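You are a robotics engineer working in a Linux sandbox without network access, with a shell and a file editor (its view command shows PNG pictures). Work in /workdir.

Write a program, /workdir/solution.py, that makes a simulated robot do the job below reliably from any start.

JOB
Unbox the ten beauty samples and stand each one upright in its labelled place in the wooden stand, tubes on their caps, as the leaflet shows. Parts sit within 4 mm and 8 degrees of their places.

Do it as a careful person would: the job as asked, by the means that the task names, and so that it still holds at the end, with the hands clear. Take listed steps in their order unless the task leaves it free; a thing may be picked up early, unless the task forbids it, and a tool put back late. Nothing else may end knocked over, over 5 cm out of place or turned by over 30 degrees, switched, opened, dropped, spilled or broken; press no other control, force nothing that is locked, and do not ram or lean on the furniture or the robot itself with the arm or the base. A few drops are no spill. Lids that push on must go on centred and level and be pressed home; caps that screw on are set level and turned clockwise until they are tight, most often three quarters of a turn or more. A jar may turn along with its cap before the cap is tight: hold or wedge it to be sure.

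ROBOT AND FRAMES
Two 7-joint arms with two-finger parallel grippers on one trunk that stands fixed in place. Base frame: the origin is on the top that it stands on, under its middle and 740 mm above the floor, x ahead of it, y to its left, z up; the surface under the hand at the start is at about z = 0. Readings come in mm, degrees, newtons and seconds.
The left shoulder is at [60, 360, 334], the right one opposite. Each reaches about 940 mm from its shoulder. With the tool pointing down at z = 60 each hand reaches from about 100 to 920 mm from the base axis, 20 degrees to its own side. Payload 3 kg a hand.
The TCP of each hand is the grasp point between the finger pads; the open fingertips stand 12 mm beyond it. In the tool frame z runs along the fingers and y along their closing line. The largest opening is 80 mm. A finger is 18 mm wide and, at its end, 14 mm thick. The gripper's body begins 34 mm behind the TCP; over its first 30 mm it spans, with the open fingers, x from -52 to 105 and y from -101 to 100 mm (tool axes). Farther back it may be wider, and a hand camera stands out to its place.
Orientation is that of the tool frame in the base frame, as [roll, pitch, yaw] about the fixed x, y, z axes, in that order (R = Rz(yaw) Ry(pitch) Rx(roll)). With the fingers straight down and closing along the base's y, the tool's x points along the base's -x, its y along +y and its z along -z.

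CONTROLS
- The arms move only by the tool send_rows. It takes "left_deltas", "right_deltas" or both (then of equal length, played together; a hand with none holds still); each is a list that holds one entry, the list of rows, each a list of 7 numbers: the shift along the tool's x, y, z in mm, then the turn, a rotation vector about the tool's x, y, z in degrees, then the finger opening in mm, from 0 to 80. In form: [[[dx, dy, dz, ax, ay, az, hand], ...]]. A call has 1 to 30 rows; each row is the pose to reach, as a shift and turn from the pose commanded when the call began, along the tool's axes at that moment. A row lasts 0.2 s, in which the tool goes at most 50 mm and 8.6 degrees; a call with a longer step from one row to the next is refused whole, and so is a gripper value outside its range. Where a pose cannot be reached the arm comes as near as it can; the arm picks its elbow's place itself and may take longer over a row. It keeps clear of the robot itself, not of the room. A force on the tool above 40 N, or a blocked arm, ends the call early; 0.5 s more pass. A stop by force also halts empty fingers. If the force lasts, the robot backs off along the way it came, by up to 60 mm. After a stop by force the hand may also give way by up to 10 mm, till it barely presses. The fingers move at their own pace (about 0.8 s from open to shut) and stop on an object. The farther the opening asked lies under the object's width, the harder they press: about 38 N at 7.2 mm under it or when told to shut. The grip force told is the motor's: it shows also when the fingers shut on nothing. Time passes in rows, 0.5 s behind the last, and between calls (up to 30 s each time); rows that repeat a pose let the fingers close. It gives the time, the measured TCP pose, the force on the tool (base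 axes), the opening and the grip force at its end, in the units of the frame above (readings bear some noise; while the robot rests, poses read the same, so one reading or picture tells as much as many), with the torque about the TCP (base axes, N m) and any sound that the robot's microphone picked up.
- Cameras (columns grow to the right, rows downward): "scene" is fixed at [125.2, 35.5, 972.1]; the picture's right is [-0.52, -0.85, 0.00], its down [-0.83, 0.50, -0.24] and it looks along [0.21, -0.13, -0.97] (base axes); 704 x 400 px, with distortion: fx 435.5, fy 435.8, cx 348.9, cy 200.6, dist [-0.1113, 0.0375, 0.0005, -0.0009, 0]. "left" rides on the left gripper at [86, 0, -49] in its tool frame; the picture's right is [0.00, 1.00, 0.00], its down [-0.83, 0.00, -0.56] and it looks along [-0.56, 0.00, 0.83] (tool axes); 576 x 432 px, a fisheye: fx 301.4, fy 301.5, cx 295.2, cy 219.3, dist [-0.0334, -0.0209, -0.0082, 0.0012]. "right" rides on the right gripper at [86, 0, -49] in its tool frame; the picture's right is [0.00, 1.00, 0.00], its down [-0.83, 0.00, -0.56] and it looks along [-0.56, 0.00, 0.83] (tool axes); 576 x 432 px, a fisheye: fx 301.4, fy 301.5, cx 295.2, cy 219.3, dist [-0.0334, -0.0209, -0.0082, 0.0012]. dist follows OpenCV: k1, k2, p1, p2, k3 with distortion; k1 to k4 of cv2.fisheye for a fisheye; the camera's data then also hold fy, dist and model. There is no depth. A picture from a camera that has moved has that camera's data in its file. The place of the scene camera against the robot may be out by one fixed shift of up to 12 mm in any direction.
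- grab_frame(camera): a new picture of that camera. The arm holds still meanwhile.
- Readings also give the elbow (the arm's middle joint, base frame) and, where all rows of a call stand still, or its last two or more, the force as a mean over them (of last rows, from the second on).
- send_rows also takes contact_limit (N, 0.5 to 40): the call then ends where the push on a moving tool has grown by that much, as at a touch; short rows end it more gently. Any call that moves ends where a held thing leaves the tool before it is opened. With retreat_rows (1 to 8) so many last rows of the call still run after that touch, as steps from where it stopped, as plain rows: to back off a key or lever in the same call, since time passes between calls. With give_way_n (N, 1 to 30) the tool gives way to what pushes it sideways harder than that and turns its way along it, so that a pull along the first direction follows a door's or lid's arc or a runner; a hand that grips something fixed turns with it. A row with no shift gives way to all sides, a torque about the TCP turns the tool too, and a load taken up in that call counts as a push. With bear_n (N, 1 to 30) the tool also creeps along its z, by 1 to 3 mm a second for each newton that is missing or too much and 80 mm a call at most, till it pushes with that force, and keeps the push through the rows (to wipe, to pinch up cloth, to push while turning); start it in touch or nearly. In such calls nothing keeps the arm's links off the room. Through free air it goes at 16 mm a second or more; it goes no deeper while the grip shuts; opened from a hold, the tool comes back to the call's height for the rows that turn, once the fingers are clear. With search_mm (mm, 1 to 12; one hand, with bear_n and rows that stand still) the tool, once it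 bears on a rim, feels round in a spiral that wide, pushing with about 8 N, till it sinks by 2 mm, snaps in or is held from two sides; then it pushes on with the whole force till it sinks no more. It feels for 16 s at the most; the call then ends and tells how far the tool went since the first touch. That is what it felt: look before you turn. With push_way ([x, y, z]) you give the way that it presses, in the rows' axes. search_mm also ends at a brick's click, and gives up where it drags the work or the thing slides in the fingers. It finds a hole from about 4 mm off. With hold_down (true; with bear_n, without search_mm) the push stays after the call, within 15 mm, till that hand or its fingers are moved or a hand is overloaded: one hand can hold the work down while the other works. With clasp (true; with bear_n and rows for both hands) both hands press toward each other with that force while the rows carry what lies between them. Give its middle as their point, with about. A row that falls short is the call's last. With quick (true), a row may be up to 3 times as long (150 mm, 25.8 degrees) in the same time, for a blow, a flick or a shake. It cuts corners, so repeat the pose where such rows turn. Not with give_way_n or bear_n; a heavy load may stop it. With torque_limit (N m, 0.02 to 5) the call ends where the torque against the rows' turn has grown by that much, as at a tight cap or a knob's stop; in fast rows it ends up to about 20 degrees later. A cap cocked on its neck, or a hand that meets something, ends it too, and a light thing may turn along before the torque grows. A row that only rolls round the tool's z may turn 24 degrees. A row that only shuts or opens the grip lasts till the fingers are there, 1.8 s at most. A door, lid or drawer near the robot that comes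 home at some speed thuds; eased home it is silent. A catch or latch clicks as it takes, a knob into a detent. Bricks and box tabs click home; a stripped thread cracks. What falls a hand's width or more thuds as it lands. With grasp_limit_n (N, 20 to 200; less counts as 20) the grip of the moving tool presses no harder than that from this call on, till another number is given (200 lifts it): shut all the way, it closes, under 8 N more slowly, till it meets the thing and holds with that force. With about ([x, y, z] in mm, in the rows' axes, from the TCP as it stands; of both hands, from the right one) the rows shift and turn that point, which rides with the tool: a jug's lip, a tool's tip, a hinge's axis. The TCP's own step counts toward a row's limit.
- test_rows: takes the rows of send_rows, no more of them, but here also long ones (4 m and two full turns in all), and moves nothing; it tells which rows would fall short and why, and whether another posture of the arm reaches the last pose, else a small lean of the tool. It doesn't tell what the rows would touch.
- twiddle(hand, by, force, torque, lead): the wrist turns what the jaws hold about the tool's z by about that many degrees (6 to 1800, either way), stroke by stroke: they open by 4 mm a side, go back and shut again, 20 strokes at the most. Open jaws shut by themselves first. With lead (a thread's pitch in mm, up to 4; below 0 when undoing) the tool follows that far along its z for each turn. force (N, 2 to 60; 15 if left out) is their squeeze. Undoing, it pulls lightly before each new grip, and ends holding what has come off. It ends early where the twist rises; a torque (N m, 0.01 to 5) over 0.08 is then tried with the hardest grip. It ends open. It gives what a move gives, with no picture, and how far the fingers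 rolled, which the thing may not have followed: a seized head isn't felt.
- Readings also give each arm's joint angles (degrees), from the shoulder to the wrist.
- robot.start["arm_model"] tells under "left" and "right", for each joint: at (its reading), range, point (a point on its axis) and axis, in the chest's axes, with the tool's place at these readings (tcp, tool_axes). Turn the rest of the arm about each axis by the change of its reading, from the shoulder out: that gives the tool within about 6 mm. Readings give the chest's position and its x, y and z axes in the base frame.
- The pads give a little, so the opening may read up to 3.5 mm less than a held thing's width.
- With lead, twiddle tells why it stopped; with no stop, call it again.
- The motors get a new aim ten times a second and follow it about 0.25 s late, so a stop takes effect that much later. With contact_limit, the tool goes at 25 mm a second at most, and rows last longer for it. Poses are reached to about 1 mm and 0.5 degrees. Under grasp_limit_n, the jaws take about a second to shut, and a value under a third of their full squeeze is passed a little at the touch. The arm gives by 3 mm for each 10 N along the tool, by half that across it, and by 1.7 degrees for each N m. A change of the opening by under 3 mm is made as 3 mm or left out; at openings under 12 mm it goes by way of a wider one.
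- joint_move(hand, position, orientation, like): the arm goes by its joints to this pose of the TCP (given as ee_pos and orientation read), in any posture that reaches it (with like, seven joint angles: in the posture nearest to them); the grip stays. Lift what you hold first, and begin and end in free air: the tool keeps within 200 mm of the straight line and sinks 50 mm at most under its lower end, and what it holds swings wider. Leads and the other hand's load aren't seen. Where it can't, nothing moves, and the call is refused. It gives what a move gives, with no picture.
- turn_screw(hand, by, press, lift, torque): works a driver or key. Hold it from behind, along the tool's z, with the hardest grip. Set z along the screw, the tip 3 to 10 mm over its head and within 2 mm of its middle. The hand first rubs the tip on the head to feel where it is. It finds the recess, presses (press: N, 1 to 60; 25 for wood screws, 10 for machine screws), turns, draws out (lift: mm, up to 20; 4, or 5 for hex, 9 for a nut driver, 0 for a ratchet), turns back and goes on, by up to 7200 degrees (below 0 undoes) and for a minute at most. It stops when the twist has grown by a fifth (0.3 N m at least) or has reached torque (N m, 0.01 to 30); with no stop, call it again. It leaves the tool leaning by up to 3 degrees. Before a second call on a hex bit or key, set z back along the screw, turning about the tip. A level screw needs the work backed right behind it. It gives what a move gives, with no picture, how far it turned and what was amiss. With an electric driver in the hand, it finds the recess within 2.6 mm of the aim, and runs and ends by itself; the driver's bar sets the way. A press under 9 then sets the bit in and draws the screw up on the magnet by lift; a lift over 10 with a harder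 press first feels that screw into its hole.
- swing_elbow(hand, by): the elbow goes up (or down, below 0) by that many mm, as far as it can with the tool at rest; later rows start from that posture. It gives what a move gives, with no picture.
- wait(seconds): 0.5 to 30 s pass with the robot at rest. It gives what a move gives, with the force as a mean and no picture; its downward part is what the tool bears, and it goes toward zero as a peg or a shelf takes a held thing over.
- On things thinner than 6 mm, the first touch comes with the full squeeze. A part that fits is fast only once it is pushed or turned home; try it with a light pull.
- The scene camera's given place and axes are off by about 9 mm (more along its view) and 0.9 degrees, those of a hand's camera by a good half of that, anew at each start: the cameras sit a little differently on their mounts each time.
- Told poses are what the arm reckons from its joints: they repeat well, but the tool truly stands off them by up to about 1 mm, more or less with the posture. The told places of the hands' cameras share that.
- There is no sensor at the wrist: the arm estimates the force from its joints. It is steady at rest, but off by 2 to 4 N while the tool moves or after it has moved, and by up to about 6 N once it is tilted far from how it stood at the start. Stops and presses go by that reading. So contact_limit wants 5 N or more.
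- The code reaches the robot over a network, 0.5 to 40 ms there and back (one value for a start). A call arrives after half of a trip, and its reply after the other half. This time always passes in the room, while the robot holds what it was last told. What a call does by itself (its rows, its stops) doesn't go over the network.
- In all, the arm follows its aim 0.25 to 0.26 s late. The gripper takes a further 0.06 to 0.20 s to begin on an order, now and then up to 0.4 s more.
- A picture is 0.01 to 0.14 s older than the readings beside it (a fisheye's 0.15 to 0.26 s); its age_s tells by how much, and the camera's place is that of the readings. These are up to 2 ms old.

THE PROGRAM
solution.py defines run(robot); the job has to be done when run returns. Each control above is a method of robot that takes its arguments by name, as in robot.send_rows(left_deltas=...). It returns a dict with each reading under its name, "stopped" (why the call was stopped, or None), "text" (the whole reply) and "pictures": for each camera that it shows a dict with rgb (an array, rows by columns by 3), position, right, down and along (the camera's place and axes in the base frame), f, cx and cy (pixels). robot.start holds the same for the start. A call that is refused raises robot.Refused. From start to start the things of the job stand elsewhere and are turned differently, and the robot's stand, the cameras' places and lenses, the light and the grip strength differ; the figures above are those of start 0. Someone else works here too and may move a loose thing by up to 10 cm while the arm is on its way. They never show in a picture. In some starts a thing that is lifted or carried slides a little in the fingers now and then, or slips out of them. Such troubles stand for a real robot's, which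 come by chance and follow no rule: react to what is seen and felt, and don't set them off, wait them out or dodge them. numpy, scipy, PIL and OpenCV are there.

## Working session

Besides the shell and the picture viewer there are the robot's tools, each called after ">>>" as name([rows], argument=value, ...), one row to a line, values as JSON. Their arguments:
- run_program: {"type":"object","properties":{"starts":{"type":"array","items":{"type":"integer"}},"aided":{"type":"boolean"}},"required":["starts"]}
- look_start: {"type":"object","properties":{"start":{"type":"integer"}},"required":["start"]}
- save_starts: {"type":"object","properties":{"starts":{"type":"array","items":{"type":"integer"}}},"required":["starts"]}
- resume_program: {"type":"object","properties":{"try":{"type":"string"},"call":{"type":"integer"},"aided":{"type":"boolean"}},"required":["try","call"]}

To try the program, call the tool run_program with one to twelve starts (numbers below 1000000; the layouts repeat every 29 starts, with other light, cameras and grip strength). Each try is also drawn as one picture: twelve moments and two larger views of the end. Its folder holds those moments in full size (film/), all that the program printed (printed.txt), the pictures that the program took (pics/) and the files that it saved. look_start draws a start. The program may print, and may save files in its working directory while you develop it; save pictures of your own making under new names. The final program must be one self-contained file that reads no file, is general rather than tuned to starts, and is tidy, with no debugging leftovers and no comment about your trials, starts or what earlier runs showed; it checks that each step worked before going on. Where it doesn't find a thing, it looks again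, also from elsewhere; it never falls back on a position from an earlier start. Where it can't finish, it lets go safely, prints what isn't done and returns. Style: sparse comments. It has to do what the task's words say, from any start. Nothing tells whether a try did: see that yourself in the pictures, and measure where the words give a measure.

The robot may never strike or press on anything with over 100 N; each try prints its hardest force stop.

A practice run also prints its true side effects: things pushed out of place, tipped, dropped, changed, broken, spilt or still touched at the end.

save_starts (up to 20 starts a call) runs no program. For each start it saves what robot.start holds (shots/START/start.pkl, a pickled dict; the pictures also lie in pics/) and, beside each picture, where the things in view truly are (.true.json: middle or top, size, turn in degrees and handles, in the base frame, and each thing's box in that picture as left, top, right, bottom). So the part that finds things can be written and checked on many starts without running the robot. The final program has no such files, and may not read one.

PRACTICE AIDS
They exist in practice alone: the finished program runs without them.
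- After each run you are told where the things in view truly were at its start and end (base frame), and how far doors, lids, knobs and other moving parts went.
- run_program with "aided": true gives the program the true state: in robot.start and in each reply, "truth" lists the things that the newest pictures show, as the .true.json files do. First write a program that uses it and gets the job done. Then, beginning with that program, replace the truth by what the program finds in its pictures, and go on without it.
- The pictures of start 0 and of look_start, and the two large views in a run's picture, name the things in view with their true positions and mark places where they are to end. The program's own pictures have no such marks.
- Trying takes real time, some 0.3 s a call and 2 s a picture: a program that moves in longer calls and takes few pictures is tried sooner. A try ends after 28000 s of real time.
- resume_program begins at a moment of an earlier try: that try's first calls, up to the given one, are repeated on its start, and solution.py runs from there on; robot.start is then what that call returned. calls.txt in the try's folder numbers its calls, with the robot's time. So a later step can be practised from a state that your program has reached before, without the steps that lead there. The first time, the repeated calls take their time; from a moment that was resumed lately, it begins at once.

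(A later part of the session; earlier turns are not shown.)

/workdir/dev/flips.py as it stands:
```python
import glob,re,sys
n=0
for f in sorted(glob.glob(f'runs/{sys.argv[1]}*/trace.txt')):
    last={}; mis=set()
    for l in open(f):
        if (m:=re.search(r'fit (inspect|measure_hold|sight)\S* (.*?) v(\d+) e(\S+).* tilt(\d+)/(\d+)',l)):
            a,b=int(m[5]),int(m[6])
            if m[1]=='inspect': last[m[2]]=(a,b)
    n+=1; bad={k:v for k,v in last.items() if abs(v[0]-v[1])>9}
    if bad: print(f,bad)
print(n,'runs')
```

>>> run_program(starts=[305,326,327,328,329,330,331,332,333,334], aided=true)

```text
start 305: the program ran to its end; ended at 784 s after 460 calls; force stops 0; side effects: none; picture: runs/038_start305/film.png
truly, at the start (base frame, mm): large taming cream sachet middle [396.0, 110.0, 54.0], turned -90.0 degrees; small taming cream sachet middle [396.0, -70.0, 44.0], turned -90.0 degrees; dry shampoo can middle [394.0, 17.0, 57.0], turned -90.0 degrees; mint mask tube middle [245.0, 115.0, 33.0], turned -90.0 degrees; mini hand cream tube middle [244.0, -63.0, 32.0], turned -90.0 degrees; square polish bottle middle [334.0, -75.0, 38.0], turned -90.0 degrees; scent vial middle [336.0, 125.0, 36.0], turned -90.0 degrees; square lipstick middle [302.0, -137.0, 35.0], turned 75.0 degrees; lip balm pot middle [334.0, 60.0, 23.0], turned -90.0 degrees; serum carton middle [243.0, 25.0, 34.0], turned -90.0 degrees; sample stand leaflet middle [570.0, -261.0, 133.0], turned -87.0 degrees; open july box middle [306.0, 25.0, 17.0], turned -90.0 degrees; sample stand middle [306.0, -320.0, 23.0], turned -90.0 degrees
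truly, at the end (base frame, mm): large taming cream sachet middle [350.0, -222.0, 76.0], turned -90.0 degrees; small taming cream sachet middle [351.0, -308.0, 66.0], turned -90.0 degrees; dry shampoo can middle [353.0, -377.0, 79.0], turned -90.0 degrees; mint mask tube middle [352.0, -438.0, 74.0], turned -86.0 degrees; mini hand cream tube middle [275.0, -197.0, 51.0], turned -88.0 degrees; square polish bottle middle [276.0, -249.0, 42.0], turned -91.0 degrees; scent vial middle [275.0, -296.0, 40.0], turned -95.0 degrees; square lipstick middle [276.0, -338.0, 43.0], turned 90.0 degrees; lip balm pot middle [276.0, -387.0, 27.0], turned -89.0 degrees; serum carton middle [277.0, -442.0, 46.0], turned -90.0 degrees
[75] the large sachet has slid in the fingers
[249] the hand cream has slid in the fingers
[460] All ten samples stand in their places.
[460] real 790 cpu 155 pics 97 t 783.5 refused 0 MB 334

start 326: the program ran to its end; ended at 1335 s after 741 calls; force stops 6, the hardest at 40 N; side effects: none; picture: runs/038_start326/film.png
truly, at the start (base frame, mm): large taming cream sachet middle [446.0, 210.0, 54.0], turned -90.0 degrees; small taming cream sachet middle [446.0, 30.0, 44.0], turned -90.0 degrees; dry shampoo can middle [444.0, 117.0, 57.0], turned -90.0 degrees; mint mask tube middle [295.0, 215.0, 33.0], turned -90.0 degrees; mini hand cream tube middle [294.0, 37.0, 32.0], turned -90.0 degrees; square polish bottle middle [384.0, 25.0, 38.0], turned -90.0 degrees; scent vial middle [386.0, 225.0, 36.0], turned -90.0 degrees; square lipstick middle [384.0, 90.0, 39.0], turned -90.0 degrees; lip balm pot middle [384.0, 160.0, 23.0], turned -90.0 degrees; serum carton middle [293.0, 125.0, 34.0], turned -90.0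 degrees; sample stand leaflet middle [612.0, -29.0, 133.0], turned -91.0 degrees; sample stand middle [356.0, -220.0, 23.0], turned -90.0 degrees; open july box middle [356.0, 125.0, 17.0], turned -90.0 degrees
truly, at the end (base frame, mm): large taming cream sachet middle [400.0, -121.0, 76.0], turned -90.0 degrees; small taming cream sachet middle [400.0, -207.0, 66.0], turned -90.0 degrees; dry shampoo can middle [403.0, -278.0, 79.0], turned -88.0 degrees; mint mask tube middle [402.0, -339.0, 74.0], turned -90.0 degrees; mini hand cream tube middle [326.0, -97.0, 51.0], turned -91.0 degrees; square polish bottle middle [326.0, -149.0, 42.0], turned -92.0 degrees; scent vial middle [325.0, -196.0, 40.0], turned -88.0 degrees; square lipstick middle [326.0, -238.0, 43.0], turned -90.0 degrees; lip balm pot middle [326.0, -287.0, 27.0], turned -88.0 degrees; serum carton middle [326.0, -343.0, 46.0], turned -90.0 degrees
[205] 205 swing<travel<_travel<arrange<hand_over<_bring2 stopped (right hand): the held thing left the tool; the commanded pose {'heard': 'thud'}
[205] the hand cream left the fingers
[229] 229 drag<_bring2 row 5 (right hand): CONTACT; the commanded pose now lies on 
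[247] 247 drag<_bring2 row 10 (right hand): CONTACT; the commanded pose now lies o 
[266] 266 drag<_bring2 row 9 (right hand): CONTACT; the commanded pose now lies on 
[285] 285 drag<_bring2 row 10 (right hand): CONTACT; the commanded pose now lies o 
[402] 402 drag<_bring2 row 10 (right hand): CONTACT; the commanded pose now lies o 
[403] 403 drag<_bring2 row 4 (right hand): the force on the tool passed its limit  
[415] 415 drag<_bring2 row 10 (right hand): CONTACT; the commanded pose now lies o 
[416] 416 drag<_bring2 row 7 (right hand): the force on the tool passed its limit  
[428] 428 drag<_bring2 row 9 (right hand): CONTACT; the commanded pose now lies on 
[429] 429 drag<_bring2 row 3 (right hand): the force on the tool passed its limit  
[441] 441 drag<_bring2 row 9 (right hand): CONTACT; the commanded pose now lies on 
[442] 442 drag<_bring2 row 5 (right hand): the force on the tool passed its limit  
[468] 468 drag<_bring2 row 9 (right hand): CONTACT; the commanded pose now lies on 
[487] 487 drag<_bring2 row 9 (right hand): CONTACT; the commanded pose now lies on 
[506] 506 drag<_bring2 row 10 (right hand): CONTACT; the commanded pose now lies o 
[507] 507 drag<_bring2 row 7 (right hand): the force on the tool passed its limit  
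[526] 526 drag<_bring2 row 9 (right hand): CONTACT; the commanded pose now lies on 
[546] 546 drag<_bring2 row 9 (right hand): CONTACT; the commanded pose now lies on 
[547] 547 drag<_bring2 row 9 (right hand): the force on the tool passed its limit  
[563] the box seems to have been moved
[741] All ten samples stand in their places.
[741] real 1104 cpu 252 pics 160 t 1335.4 refused 0 MB 446

start 327: the program ran to its end; ended at 591 s after 378 calls; force stops 0; side effects: none; picture: runs/038_start327/film.png
truly, at the start (base frame, mm): large taming cream sachet middle [446.0, 210.0, 54.0], turned -90.0 degrees; small taming cream sachet middle [446.0, 30.0, 44.0], turned -90.0 degrees; dry shampoo can middle [444.0, 117.0, 57.0], turned -90.0 degrees; mint mask tube middle [295.0, 215.0, 33.0], turned -90.0 degrees; mini hand cream tube middle [294.0, 37.0, 32.0], turned -90.0 degrees; square polish bottle middle [384.0, 25.0, 38.0], turned -90.0 degrees; scent vial middle [386.0, 225.0, 36.0], turned -90.0 degrees; square lipstick middle [384.0, 90.0, 39.0], turned -90.0 degrees; lip balm pot middle [384.0, 160.0, 23.0], turned -90.0 degrees; serum carton middle [293.0, 125.0, 34.0], turned -90.0 degrees; sample stand leaflet middle [609.0, -84.0, 133.0], turned -89.0 degrees; sample stand middle [356.0, -220.0, 23.0], turned -90.0 degrees; open july box middle [356.0, 125.0, 17.0], turned -90.0 degrees
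truly, at the end (base frame, mm): large taming cream sachet middle [400.0, -122.0, 76.0], turned -90.0 degrees; small taming cream sachet middle [401.0, -207.0, 66.0], turned -90.0 degrees; dry shampoo can middle [402.0, -279.0, 79.0], turned -88.0 degrees; mint mask tube middle [402.0, -338.0, 74.0], turned -89.0 degrees; mini hand cream tube middle [325.0, -97.0, 51.0], turned -90.0 degrees; square polish bottle middle [326.0, -149.0, 42.0], turned -91.0 degrees; scent vial middle [326.0, -197.0, 40.0], turned -89.0 degrees; square lipstick middle [325.0, -238.0, 43.0], turned -90.0 degrees; lip balm pot middle [326.0, -288.0, 27.0], turned -92.0 degrees; serum carton middle [326.0, -342.0, 46.0], turned -90.0 degrees
[378] All ten samples stand in their places.
[378] real 628 cpu 111 pics 85 t 590.6 refused 0 MB 330

start 328: the program ran to its end; ended at 628 s after 402 calls; force stops 0; side effects: none; picture: runs/038_start328/film.png
truly, at the start (base frame, mm): large taming cream sachet middle [446.0, 210.0, 54.0], turned -90.0 degrees; small taming cream sachet middle [446.0, 30.0, 44.0], turned -90.0 degrees; dry shampoo can middle [444.0, 117.0, 57.0], turned -90.0 degrees; mint mask tube middle [295.0, 215.0, 33.0], turned -90.0 degrees; mini hand cream tube middle [294.0, 37.0, 32.0], turned -90.0 degrees; square polish bottle middle [384.0, 25.0, 38.0], turned -90.0 degrees; scent vial middle [386.0, 225.0, 36.0], turned -90.0 degrees; square lipstick middle [384.0, 90.0, 39.0], turned -90.0 degrees; lip balm pot middle [384.0, 160.0, 23.0], turned -90.0 degrees; serum carton middle [293.0, 125.0, 34.0], turned -90.0 degrees; sample stand leaflet middle [619.0, -29.0, 133.0], turned -87.0 degrees; sample stand middle [356.0, -220.0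, 23.0], turned -90.0 degrees; open july box middle [356.0, 125.0, 17.0], turned -90.0 degrees
truly, at the end (base frame, mm): large taming cream sachet middle [400.0, -121.0, 76.0], turned -90.0 degrees; small taming cream sachet middle [400.0, -208.0, 66.0], turned -90.0 degrees; dry shampoo can middle [402.0, -277.0, 79.0], turned -86.0 degrees; mint mask tube middle [402.0, -338.0, 74.0], turned -90.0 degrees; mini hand cream tube middle [326.0, -96.0, 51.0], turned -90.0 degrees; square polish bottle middle [327.0, -149.0, 42.0], turned -91.0 degrees; scent vial middle [326.0, -196.0, 40.0], turned -89.0 degrees; square lipstick middle [325.0, -238.0, 43.0], turned -90.0 degrees; lip balm pot middle [327.0, -287.0, 27.0], turned -91.0 degrees; serum carton middle [326.0, -343.0, 46.0], turned -90.0 degrees
[246] 246 rise<_rise2<take<_bring2 row 7 (left hand): the held thing left the tool; the comman 
[246] the nail polish left the fingers
[401] All ten samples stand in their places.
[401] real 676 cpu 117 pics 89 t 628.2 refused 1 MB 334

start 329: the program ran to its end; ended at 586 s after 377 calls; force stops 0; side effects: none; picture: runs/038_start329/film.png
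truly, at the start (base frame, mm): large taming cream sachet middle [446.0, 210.0, 54.0], turned -90.0 degrees; small taming cream sachet middle [446.0, 30.0, 44.0], turned -90.0 degrees; dry shampoo can middle [444.0, 117.0, 57.0], turned -90.0 degrees; mint mask tube middle [295.0, 215.0, 33.0], turned -90.0 degrees; mini hand cream tube middle [294.0, 37.0, 32.0], turned -90.0 degrees; square polish bottle middle [384.0, 25.0, 38.0], turned -90.0 degrees; scent vial middle [386.0, 225.0, 36.0], turned -90.0 degrees; square lipstick middle [384.0, 90.0, 39.0], turned -90.0 degrees; lip balm pot middle [384.0, 160.0, 23.0], turned -90.0 degrees; serum carton middle [293.0, 125.0, 34.0], turned -90.0 degrees; sample stand leaflet middle [621.0, -72.0, 133.0], turned -90.0 degrees; sample stand middle [356.0, -220.0, 23.0], turned -90.0 degrees; open july box middle [356.0, 125.0, 17.0], turned -90.0 degrees
truly, at the end (base frame, mm): large taming cream sachet middle [400.0, -122.0, 76.0], turned -90.0 degrees; small taming cream sachet middle [400.0, -207.0, 66.0], turned -90.0 degrees; dry shampoo can middle [403.0, -277.0, 79.0], turned -96.0 degrees; mint mask tube middle [402.0, -338.0, 74.0], turned -90.0 degrees; mini hand cream tube middle [325.0, -97.0, 51.0], turned -90.0 degrees; square polish bottle middle [326.0, -149.0, 42.0], turned -91.0 degrees; scent vial middle [326.0, -196.0, 40.0], turned -89.0 degrees; square lipstick middle [326.0, -238.0, 43.0], turned -89.0 degrees; lip balm pot middle [327.0, -287.0, 27.0], turned -92.0 degrees; serum carton middle [326.0, -342.0, 46.0], turned -90.0 degrees
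[376] All ten samples stand in their places.
[376] real 619 cpu 107 pics 84 t 586.1 refused 1 MB 338

start 330: the program ran to its end; ended at 620 s after 387 calls; force stops 0; side effects: none; picture: runs/038_start330/film.png
truly, at the start (base frame, mm): large taming cream sachet middle [446.0, 210.0, 54.0], turned -90.0 degrees; small taming cream sachet middle [446.0, 30.0, 44.0], turned -90.0 degrees; dry shampoo can middle [444.0, 117.0, 57.0], turned -90.0 degrees; mint mask tube middle [295.0, 215.0, 33.0], turned -90.0 degrees; mini hand cream tube middle [294.0, 37.0, 32.0], turned -90.0 degrees; square polish bottle middle [378.0, -38.0, 34.0], turned -112.0 degrees; scent vial middle [386.0, 225.0, 36.0], turned -90.0 degrees; square lipstick middle [384.0, 90.0, 39.0], turned -90.0 degrees; lip balm pot middle [384.0, 160.0, 23.0], turned -90.0 degrees; serum carton middle [293.0, 125.0, 34.0], turned -90.0 degrees; sample stand leaflet middle [627.0, -14.0, 133.0], turned -88.0 degrees; sample stand middle [356.0, -220.0, 23.0], turned -90.0 degrees
truly, at the end (base frame, mm): large taming cream sachet middle [400.0, -121.0, 76.0], turned -90.0 degrees; small taming cream sachet middle [400.0, -207.0, 66.0], turned -90.0 degrees; dry shampoo can middle [402.0, -277.0, 79.0], turned -92.0 degrees; mint mask tube middle [402.0, -339.0, 74.0], turned -89.0 degrees; mini hand cream tube middle [325.0, -97.0, 51.0], turned -90.0 degrees; square polish bottle middle [326.0, -149.0, 42.0], turned -91.0 degrees; scent vial middle [325.0, -196.0, 40.0], turned -89.0 degrees; square lipstick middle [326.0, -238.0, 43.0], turned -89.0 degrees; lip balm pot middle [327.0, -287.0, 27.0], turned -89.0 degrees; serum carton middle [325.0,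 -342.0, 46.0], turned -90.0 degrees
[386] All ten samples stand in their places.
[386] real 661 cpu 121 pics 86 t 619.6 refused 1 MB 336

start 331: the program ran to its end; ended at 600 s after 381 calls; force stops 0; side effects: none; picture: runs/038_start331/film.png
truly, at the start (base frame, mm): large taming cream sachet middle [446.0, 210.0, 54.0], turned -90.0 degrees; small taming cream sachet middle [446.0, 30.0, 44.0], turned -90.0 degrees; dry shampoo can middle [444.0, 117.0, 57.0], turned -90.0 degrees; mint mask tube middle [295.0, 215.0, 33.0], turned -90.0 degrees; mini hand cream tube middle [294.0, 37.0, 32.0], turned -90.0 degrees; square polish bottle middle [384.0, 25.0, 38.0], turned -90.0 degrees; scent vial middle [386.0, 225.0, 36.0], turned -90.0 degrees; square lipstick middle [384.0, 90.0, 39.0], turned -90.0 degrees; lip balm pot middle [384.0, 160.0, 23.0], turned -90.0 degrees; serum carton middle [293.0, 125.0, 34.0], turned -90.0 degrees; sample stand leaflet middle [619.0, -36.0, 133.0], turned -93.0 degrees; sample stand middle [356.0, -220.0, 23.0], turned -90.0 degrees; open july box middle [356.0, 125.0, 17.0], turned -90.0 degrees
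truly, at the end (base frame, mm): large taming cream sachet middle [400.0, -121.0, 76.0], turned -90.0 degrees; small taming cream sachet middle [401.0, -208.0, 66.0], turned -90.0 degrees; dry shampoo can middle [402.0, -277.0, 79.0], turned -92.0 degrees; mint mask tube middle [402.0, -338.0, 74.0], turned -90.0 degrees; mini hand cream tube middle [326.0, -97.0, 51.0], turned -89.0 degrees; square polish bottle middle [326.0, -150.0, 42.0], turned -91.0 degrees; scent vial middle [325.0, -196.0, 40.0], turned -90.0 degrees; square lipstick middle [326.0, -238.0, 43.0], turned -90.0 degrees; lip balm pot middle [326.0, -287.0, 27.0], turned -90.0 degrees; serum carton middle [326.0, -343.0, 46.0], turned -90.0 degrees
[380] All ten samples stand in their places.
[380] real 648 cpu 112 pics 85 t 600.0 refused 1 MB 331

start 332: the program ran to its end; ended at 604 s after 384 calls; force stops 0; side effects: none; picture: runs/038_start332/film.png
truly, at the start (base frame, mm): large taming cream sachet middle [396.0, 210.0, 54.0], turned -90.0 degrees; small taming cream sachet middle [396.0, 30.0, 44.0], turned -90.0 degrees; dry shampoo can middle [394.0, 117.0, 57.0], turned -90.0 degrees; mint mask tube middle [245.0, 215.0, 33.0], turned -90.0 degrees; mini hand cream tube middle [244.0, 37.0, 32.0], turned -90.0 degrees; square polish bottle middle [334.0, 25.0, 38.0], turned -90.0 degrees; scent vial middle [336.0, 225.0, 36.0], turned -90.0 degrees; square lipstick middle [259.0, -34.0, 35.0], turned -154.0 degrees; lip balm pot middle [334.0, 160.0, 23.0], turned -90.0 degrees; serum carton middle [243.0, 125.0, 34.0], turned -90.0 degrees; sample stand leaflet middle [564.0, -77.0, 133.0], turned -88.0 degrees; sample stand middle [306.0,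 -220.0, 23.0], turned -90.0 degrees
truly, at the end (base frame, mm): large taming cream sachet middle [351.0, -122.0, 76.0], turned -90.0 degrees; small taming cream sachet middle [351.0, -208.0, 66.0], turned -90.0 degrees; dry shampoo can middle [352.0, -279.0, 79.0], turned -89.0 degrees; mint mask tube middle [352.0, -338.0, 74.0], turned -90.0 degrees; mini hand cream tube middle [276.0, -96.0, 51.0], turned -89.0 degrees; square polish bottle middle [276.0, -149.0, 42.0], turned -91.0 degrees; scent vial middle [275.0, -196.0, 40.0], turned -88.0 degrees; square lipstick middle [276.0, -238.0, 43.0], turned -180.0 degrees; lip balm pot middle [277.0, -287.0, 27.0], turned -89.0 degrees; serum carton middle [276.0, -342.0, 46.0], turned -90.0 degrees
[384] All ten samples stand in their places.
[384] real 662 cpu 122 pics 86 t 604.5 refused 0 MB 334

start 333: the program ran to its end; ended at 739 s after 443 calls; force stops 0; side effects: none; picture: runs/038_start333/film.png
truly, at the start (base frame, mm): large taming cream sachet middle [396.0, 260.0, 54.0], turned -90.0 degrees; small taming cream sachet middle [396.0, 80.0, 44.0], turned -90.0 degrees; dry shampoo can middle [394.0, 167.0, 57.0], turned -90.0 degrees; mint mask tube middle [245.0, 265.0, 33.0], turned -90.0 degrees; mini hand cream tube middle [244.0, 87.0, 32.0], turned -90.0 degrees; square polish bottle middle [283.0, 8.0, 34.0], turned 122.0 degrees; scent vial middle [336.0, 275.0, 36.0], turned -90.0 degrees; square lipstick middle [334.0, 140.0, 39.0], turned -90.0 degrees; lip balm pot middle [334.0, 210.0, 23.0], turned -90.0 degrees; serum carton middle [244.0, 175.0, 34.0], turned -90.0 degrees; sample stand leaflet middle [568.0, -67.0, 133.0], turned -91.0 degrees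; open july box middle [306.0, 175.0, 17.0], turned -90.0 degrees; sample stand middle [306.0, -170.0, 23.0], turned -90.0 degrees
truly, at the end (base frame, mm): large taming cream sachet middle [350.0, -71.0, 76.0], turned -90.0 degrees; small taming cream sachet middle [350.0, -158.0, 66.0], turned -90.0 degrees; dry shampoo can middle [352.0, -229.0, 79.0], turned -88.0 degrees; mint mask tube middle [352.0, -288.0, 74.0], turned -90.0 degrees; mini hand cream tube middle [275.0, -47.0, 51.0], turned -90.0 degrees; square polish bottle middle [276.0, -99.0, 42.0], turned 89.0 degrees; scent vial middle [276.0, -147.0, 40.0], turned -90.0 degrees; square lipstick middle [275.0, -188.0, 43.0], turned -90.0 degrees; lip balm pot middle [276.0, -237.0, 27.0], turned -16.0 degrees; serum carton middle [276.0, -293.0, 46.0], turned -90.0 degrees
[83] the large sachet has slid in the fingers
[351] 351 rise<_rise2<take<_bring2 row 9 (left hand): the held thing left the tool; the comman {'heard': 'thud'}
[351] the lip balm left the fingers
[440] All ten samples stand in their places.
[440] real 769 cpu 164 pics 94 t 739.4 refused 3 MB 463

start 334: the program ran to its end; ended at 723 s after 426 calls; force stops 0; side effects: none; picture: runs/038_start334/film.png
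truly, at the start (base frame, mm): large taming cream sachet middle [396.0, 110.0, 54.0], turned -90.0 degrees; small taming cream sachet middle [396.0, -70.0, 44.0], turned -90.0 degrees; dry shampoo can middle [394.0, 17.0, 57.0], turned -90.0 degrees; mint mask tube middle [245.0, 115.0, 33.0], turned -90.0 degrees; mini hand cream tube middle [244.0, -63.0, 32.0], turned -90.0 degrees; square polish bottle middle [334.0, -75.0, 38.0], turned -90.0 degrees; scent vial middle [336.0, 125.0, 36.0], turned -90.0 degrees; square lipstick middle [302.0, -137.0, 35.0], turned 75.0 degrees; lip balm pot middle [334.0, 60.0, 23.0], turned -90.0 degrees; serum carton middle [243.0, 25.0, 34.0], turned -90.0 degrees; sample stand leaflet middle [570.0, -261.0, 133.0], turned -87.0 degrees; sample stand middle [306.0, -320.0, 23.0], turned -90.0 degrees; open july box middle [306.0, 25.0, 17.0], turned -90.0 degrees
truly, at the end (base frame, mm): large taming cream sachet middle [350.0, -223.0, 76.0], turned -89.0 degrees; small taming cream sachet middle [351.0, -309.0, 66.0], turned -90.0 degrees; dry shampoo can middle [353.0, -377.0, 79.0], turned -89.0 degrees; mint mask tube middle [352.0, -438.0, 74.0], turned -91.0 degrees; mini hand cream tube middle [276.0, -197.0, 51.0], turned -90.0 degrees; square polish bottle middle [276.0, -249.0, 42.0], turned -91.0 degrees; scent vial middle [276.0, -296.0, 40.0], turned -87.0 degrees; square lipstick middle [276.0, -338.0, 43.0], turned 89.0 degrees; lip balm pot middle [276.0, -387.0, 27.0], turned -90.0 degrees; serum carton middle [277.0, -441.0, 46.0], turned -90.0 degrees
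[426] All ten samples stand in their places.
[426] real 743 cpu 141 pics 90 t 723.2 refused 0 MB 332
```

```bash
cd /workdir; dev/py dev/flips.py 038
```

```text
10 runs
```

```bash
cd /workdir; ls; ls keep; wc -l src/*.py; cat dev/build.sh
```

```text
dev
final.py
keep
pics
runs
shots
solution.py
src
src_015
src_ctx10
src_ctx3
src_ctx4
src_ctx5
src_ctx6
src_ctx7
src_ctx8
src_ctx9
start0
truth.txt
v
good1.py
src_good1
   208 src/a_geometry.py
   146 src/b_things.py
   209 src/c_arm.py
   284 src/d_vision.py
   487 src/e_plan.py
    66 src/f_moves.py
   466 src/g_watch.py
   225 src/h_job.py
  2091 total
cd /workdir; cat src/*.py > final.py; cat final.py dev/spy.py > solution.py; echo "INJECT.update($1)" >> solution.py; python3 -c "import solution"
```

```bash
cd /workdir; cat src/h_job.py
```

```text
# ---------------------------------------------------------------- the job

HOVER = 26
NUDGES = [(0, 0), (0, 0), (2, 0), (-2, 0), (0, 2), (0, -2)]


class Job(Watcher):
    @contextmanager
    def trying(self, sample, reach):
        """Brings the arms to a reach, and counts it against that reach if the work there fails."""
        try:
            self.arrange(reach.arm, reach.top, reach.other_posture)
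            yield reach.arm
        except Setback:
            sample.failures[sector(reach.arm, reach.grasp)] += 1
            raise

    def close_on(self, arm, sample, grasp):
        """Slides the open fingers over the sample and grips it."""
        hold, opening = hold_of(grasp), arm.asked
        goal = sample.pose @ hold
        flat = sample.thin and abs(sample.pose[Z, X]) > 0.9 and not self.holding(sample)
        arm.glide(raised(arm.trimmed(goal), -3 * flat), pace=2 if flat else 5, contact_limit=6 if flat else 8)
        if size(arm.tool[:3, 3] - goal[:3, 3]) > 3 + flat:
            raise Setback(f'the fingers met something above the {sample.name}')
        arm.grip(gently=sample.soft and opening > 25)
        if not fits_fingers(sample, hold, arm.opening):
            arm.set_fingers(opening)
            raise Setback(f'the fingers missed the {sample.name}')
        arm.held, arm.hold = sample, hold
        self.just_surveyed = False

    def drag(self, sample):
        sample.failures['stuck'] += 1
        try:
            drag = self.plan_drag(sample)
            with self.trying(sample, drag.reach) as arm:
                self.review(self.snap(arm, 0))
                self.go(arm, raised(drag.tool, 12), pace=8, contact_limit=8)
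                arm.glide(raised(drag.tool, -5), pace=2, contact_limit=6)
                arm.rows(arm.line(arm.aim, pose(drag.shift) @ arm.aim, 3), bear_n=8, push_way=arm.downward(),
                         contact_limit=15)
                arm.aim, sample.pose = arm.tool, pose(0.7 * drag.shift) @ sample.pose
                self.rise(arm)
        finally:
            sample.forget()

    def take(self, sample, reach):
        hold, sample.failures['held'] = hold_of(reach.grasp), 0
        with self.trying(sample, reach) as arm:
            self.review(self.snap(arm, opening_for(sample, reach.grasp, TAKE_PLAY, round(sample.pose[Z, Z]))))
            self.go(arm, raised(withdrawn(sample.pose @ hold, LEAD_IN), STANDOFF - LEAD_IN))
            self.sight(arm, sample)
            try:
                self.go(arm, withdrawn(sample.pose @ hold, LEAD_IN))
                self.close_on(arm, sample, reach.grasp)
            except Setback:
                sample.forget()
                raise
            self.rise(arm)
            self.measure_hold(arm, self.snap(arm))

    def hand_over(self, giver, meeting):
        sample, taker = giver.held, self.other(giver)
        self.arrange(taker, meeting.taker_posture, meeting.giver_posture)
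        opening = opening_for(sample, meeting.grasp, meeting_play(sample, giver.hold))
        if self.measure_hold(giver, self.snap(taker, opening)) > 8:
            raise Surprise(f'the {sample.name} has slid in the fingers')
        start = taker.aim
        try:
            self.go(taker, backed(sample.pose @ hold_of(meeting.grasp), 45))
            self.close_on(taker, sample, meeting.grasp)
        except Setback:
            sample.failures[sector(taker, meeting.grasp)] += 1
            taker.glide(start, pace=15)
            self.check_grip(giver)
            raise
        giver.held = None
        giver.set_fingers(opening_for(sample, grasp_of(giver.hold), TAKE_PLAY))
        giver.glide(backed(giver.aim, STANDOFF), pace=15)
        self.check_grip(taker)

    def lower(self, arm, goal):
        """Lowers the held sample slowly till it touches."""
        depth, goal = arm.tool[Z, 3] - goal[Z, 3], arm.trimmed(goal)
        steps = [*np.arange(1.5, min(depth, 10), 1.5), *np.arange(12, depth - 1, 3), depth, depth]
        arm.rows([raised(goal, depth - step) for step in steps], contact_limit=6)
        self.check_grip(arm)

    def insert(self, arm, goal, drop):
        """Tells whether the held sample went into its hole."""
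        deep_enough = goal[Z, 3] + max(6.5, drop + 2)
        self.lower(arm, raised(goal, drop - 0.5))
        if arm.tool[Z, 3] > deep_enough and arm.held.tried and not arm.held.thin:
            arm.feel_for_hole()
            self.check_grip(arm)
        return arm.tool[Z, 3] <= deep_enough

    def release(self, arm, at, play):
        sample, arm.held = arm.held, None
        sample.pose = at
        arm.set_fingers(opening_for(sample, grasp_of(arm.hold), play, round(at[Z, Z])))
        self.rise(arm)

    def align(self, arm, closely=False):
        view = self.snap(arm)
        self.review(view)
        self.measure_stand(view)
        if self.measure_hold(arm, view, closely) > 7:
            raise Surprise(f'the {arm.held.name} has slid in the fingers')

    def put(self, sample, put):
        seat = inverse(self.stand.pose) @ put.at
        with self.trying(sample, put.reach) as arm:
            self.align(arm)
            for nudge in NUDGES:
                self.go(arm, raised(self.stand.pose @ seat @ arm.hold, HOLE_DEPTH + HOVER))
                self.align(arm, sample.thin or sample.tried)
                goal = self.stand.pose @ seat @ arm.hold
                goal = pose(np.r_[nudge[0] * unit(goal[:2, X]) + nudge[1] * unit(goal[:2, Y]), 0]) @ goal
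                self.go(arm, raised(goal, HOLE_DEPTH + 4), pace=5, contact_limit=8)
                if self.insert(arm, goal, put.drop):
                    break
                sample.tried = True
            else:
                sample.failures['held'] += 2
                raise Setback(f'the {sample.name} did not go in')
            self.release(arm, self.stand.pose @ seat, RELEASE_PLAY)
        view = self.snap(arm)
        self.measure_stand(view)
        self.inspect(sample, [view])

    def set_down(self, arm):
        sample, put = arm.held, self.plan_rest(arm)
        sample.failures['rest'] += 1
        self.arrange(arm, put.reach.top, put.reach.other_posture)
        self.measure_hold(arm, self.snap(arm))
        goal = put.at @ arm.hold
        if arm.glide(raised(goal, HOVER), pace=8, contact_limit=8):
            self.lower(arm, raised(goal, -8))
        self.release(arm, put.at, TAKE_PLAY)
        sample.forget()

    def let_go(self, arm):
        """Where there is no way to a good place: lowers the load till something bears it."""
        sample = arm.held
        arm.glide(raised(arm.aim, -arm.aim[Z, 3]), pace=5, contact_limit=6)
        self.release(arm, arm.tool @ inverse(arm.hold), TAKE_PLAY)
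        sample.forget()

    def advance(self, sample):
        """Takes the next step that the state of things calls for."""
        arm = self.holding(sample)
        missing = [each for each in self.samples if each.pose is None and each.failures['find'] < 2]
        if not self.surveyed:
            self.survey()
        elif missing:
            try:
                self.find(missing[0])
            except Setback:
                missing[0].failures['find'] += 1
                raise
        elif sample.pose is None or sample.failures['stuck'] >= 4:
            return
        elif arm is None and (reach := self.plan_take(sample)):
            self.take(sample, reach)
        elif arm is None:
            self.drag(sample)
        elif sample.failures['held'] >= (12 if sample.thin else 3):
            self.set_down(arm)
        elif put := self.plan_put(sample, arm, grasp_of(arm.hold)):
            self.put(sample, put)
        elif meeting := self.plan_meeting(arm):
            self.hand_over(arm, meeting)
        else:
            sample.failures[sector(arm, grasp_of(arm.hold))] += 1
            self.set_down(arm)

    def attempt(self, step, *arguments):
        """A step that fails is reported and leaves the hands raised, ready for another."""
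        try:
            step(*arguments)
        except Exception as trouble:
            print(trouble)
            for arm in self.arms:
                if arm.held:
                    arm.held.failures['held'] += 1
                with suppress(Surprise, self.robot.Refused):
                    self.rise(arm)

    def bring(self, sample):
        sample.failures['stuck'] = 0
        for _ in range(24):
            if not sample.done:
                self.attempt(self.advance, sample)
        for step in [self.set_down] * 3 + [self.let_go]:
            if arm := self.holding(sample):
                self.attempt(step, arm)

    def check_all(self):
        views = [self.look(self.stand.middle(self.stand.pose), 280, bearing, 55) for bearing in (-40, 0, 40)]
        for sample in self.samples:
            if sample.done:
                self.inspect(sample, views)

    def run(self):
        for arm in self.arms:
            arm.glide(raised(arm.aim, max(0, 360 - arm.aim[Z, 3])))
        for _ in range(3):
            for sample in self.samples:
                self.bring(sample)
            if self.surveyed:
                self.attempt(self.check_all)
            if all(sample.done for sample in self.samples):
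                break
        right, left = self.arms
        self.attempt(self.arrange, right, self.parked[right][0], self.parked[left][0])
        left_over = ', '.join(sample.name for sample in self.samples if not sample.done)
        print(f'Not in their places: {left_over}.' if left_over else 'All ten samples stand in their places.')


def run(robot):
    Job(robot).run()
```

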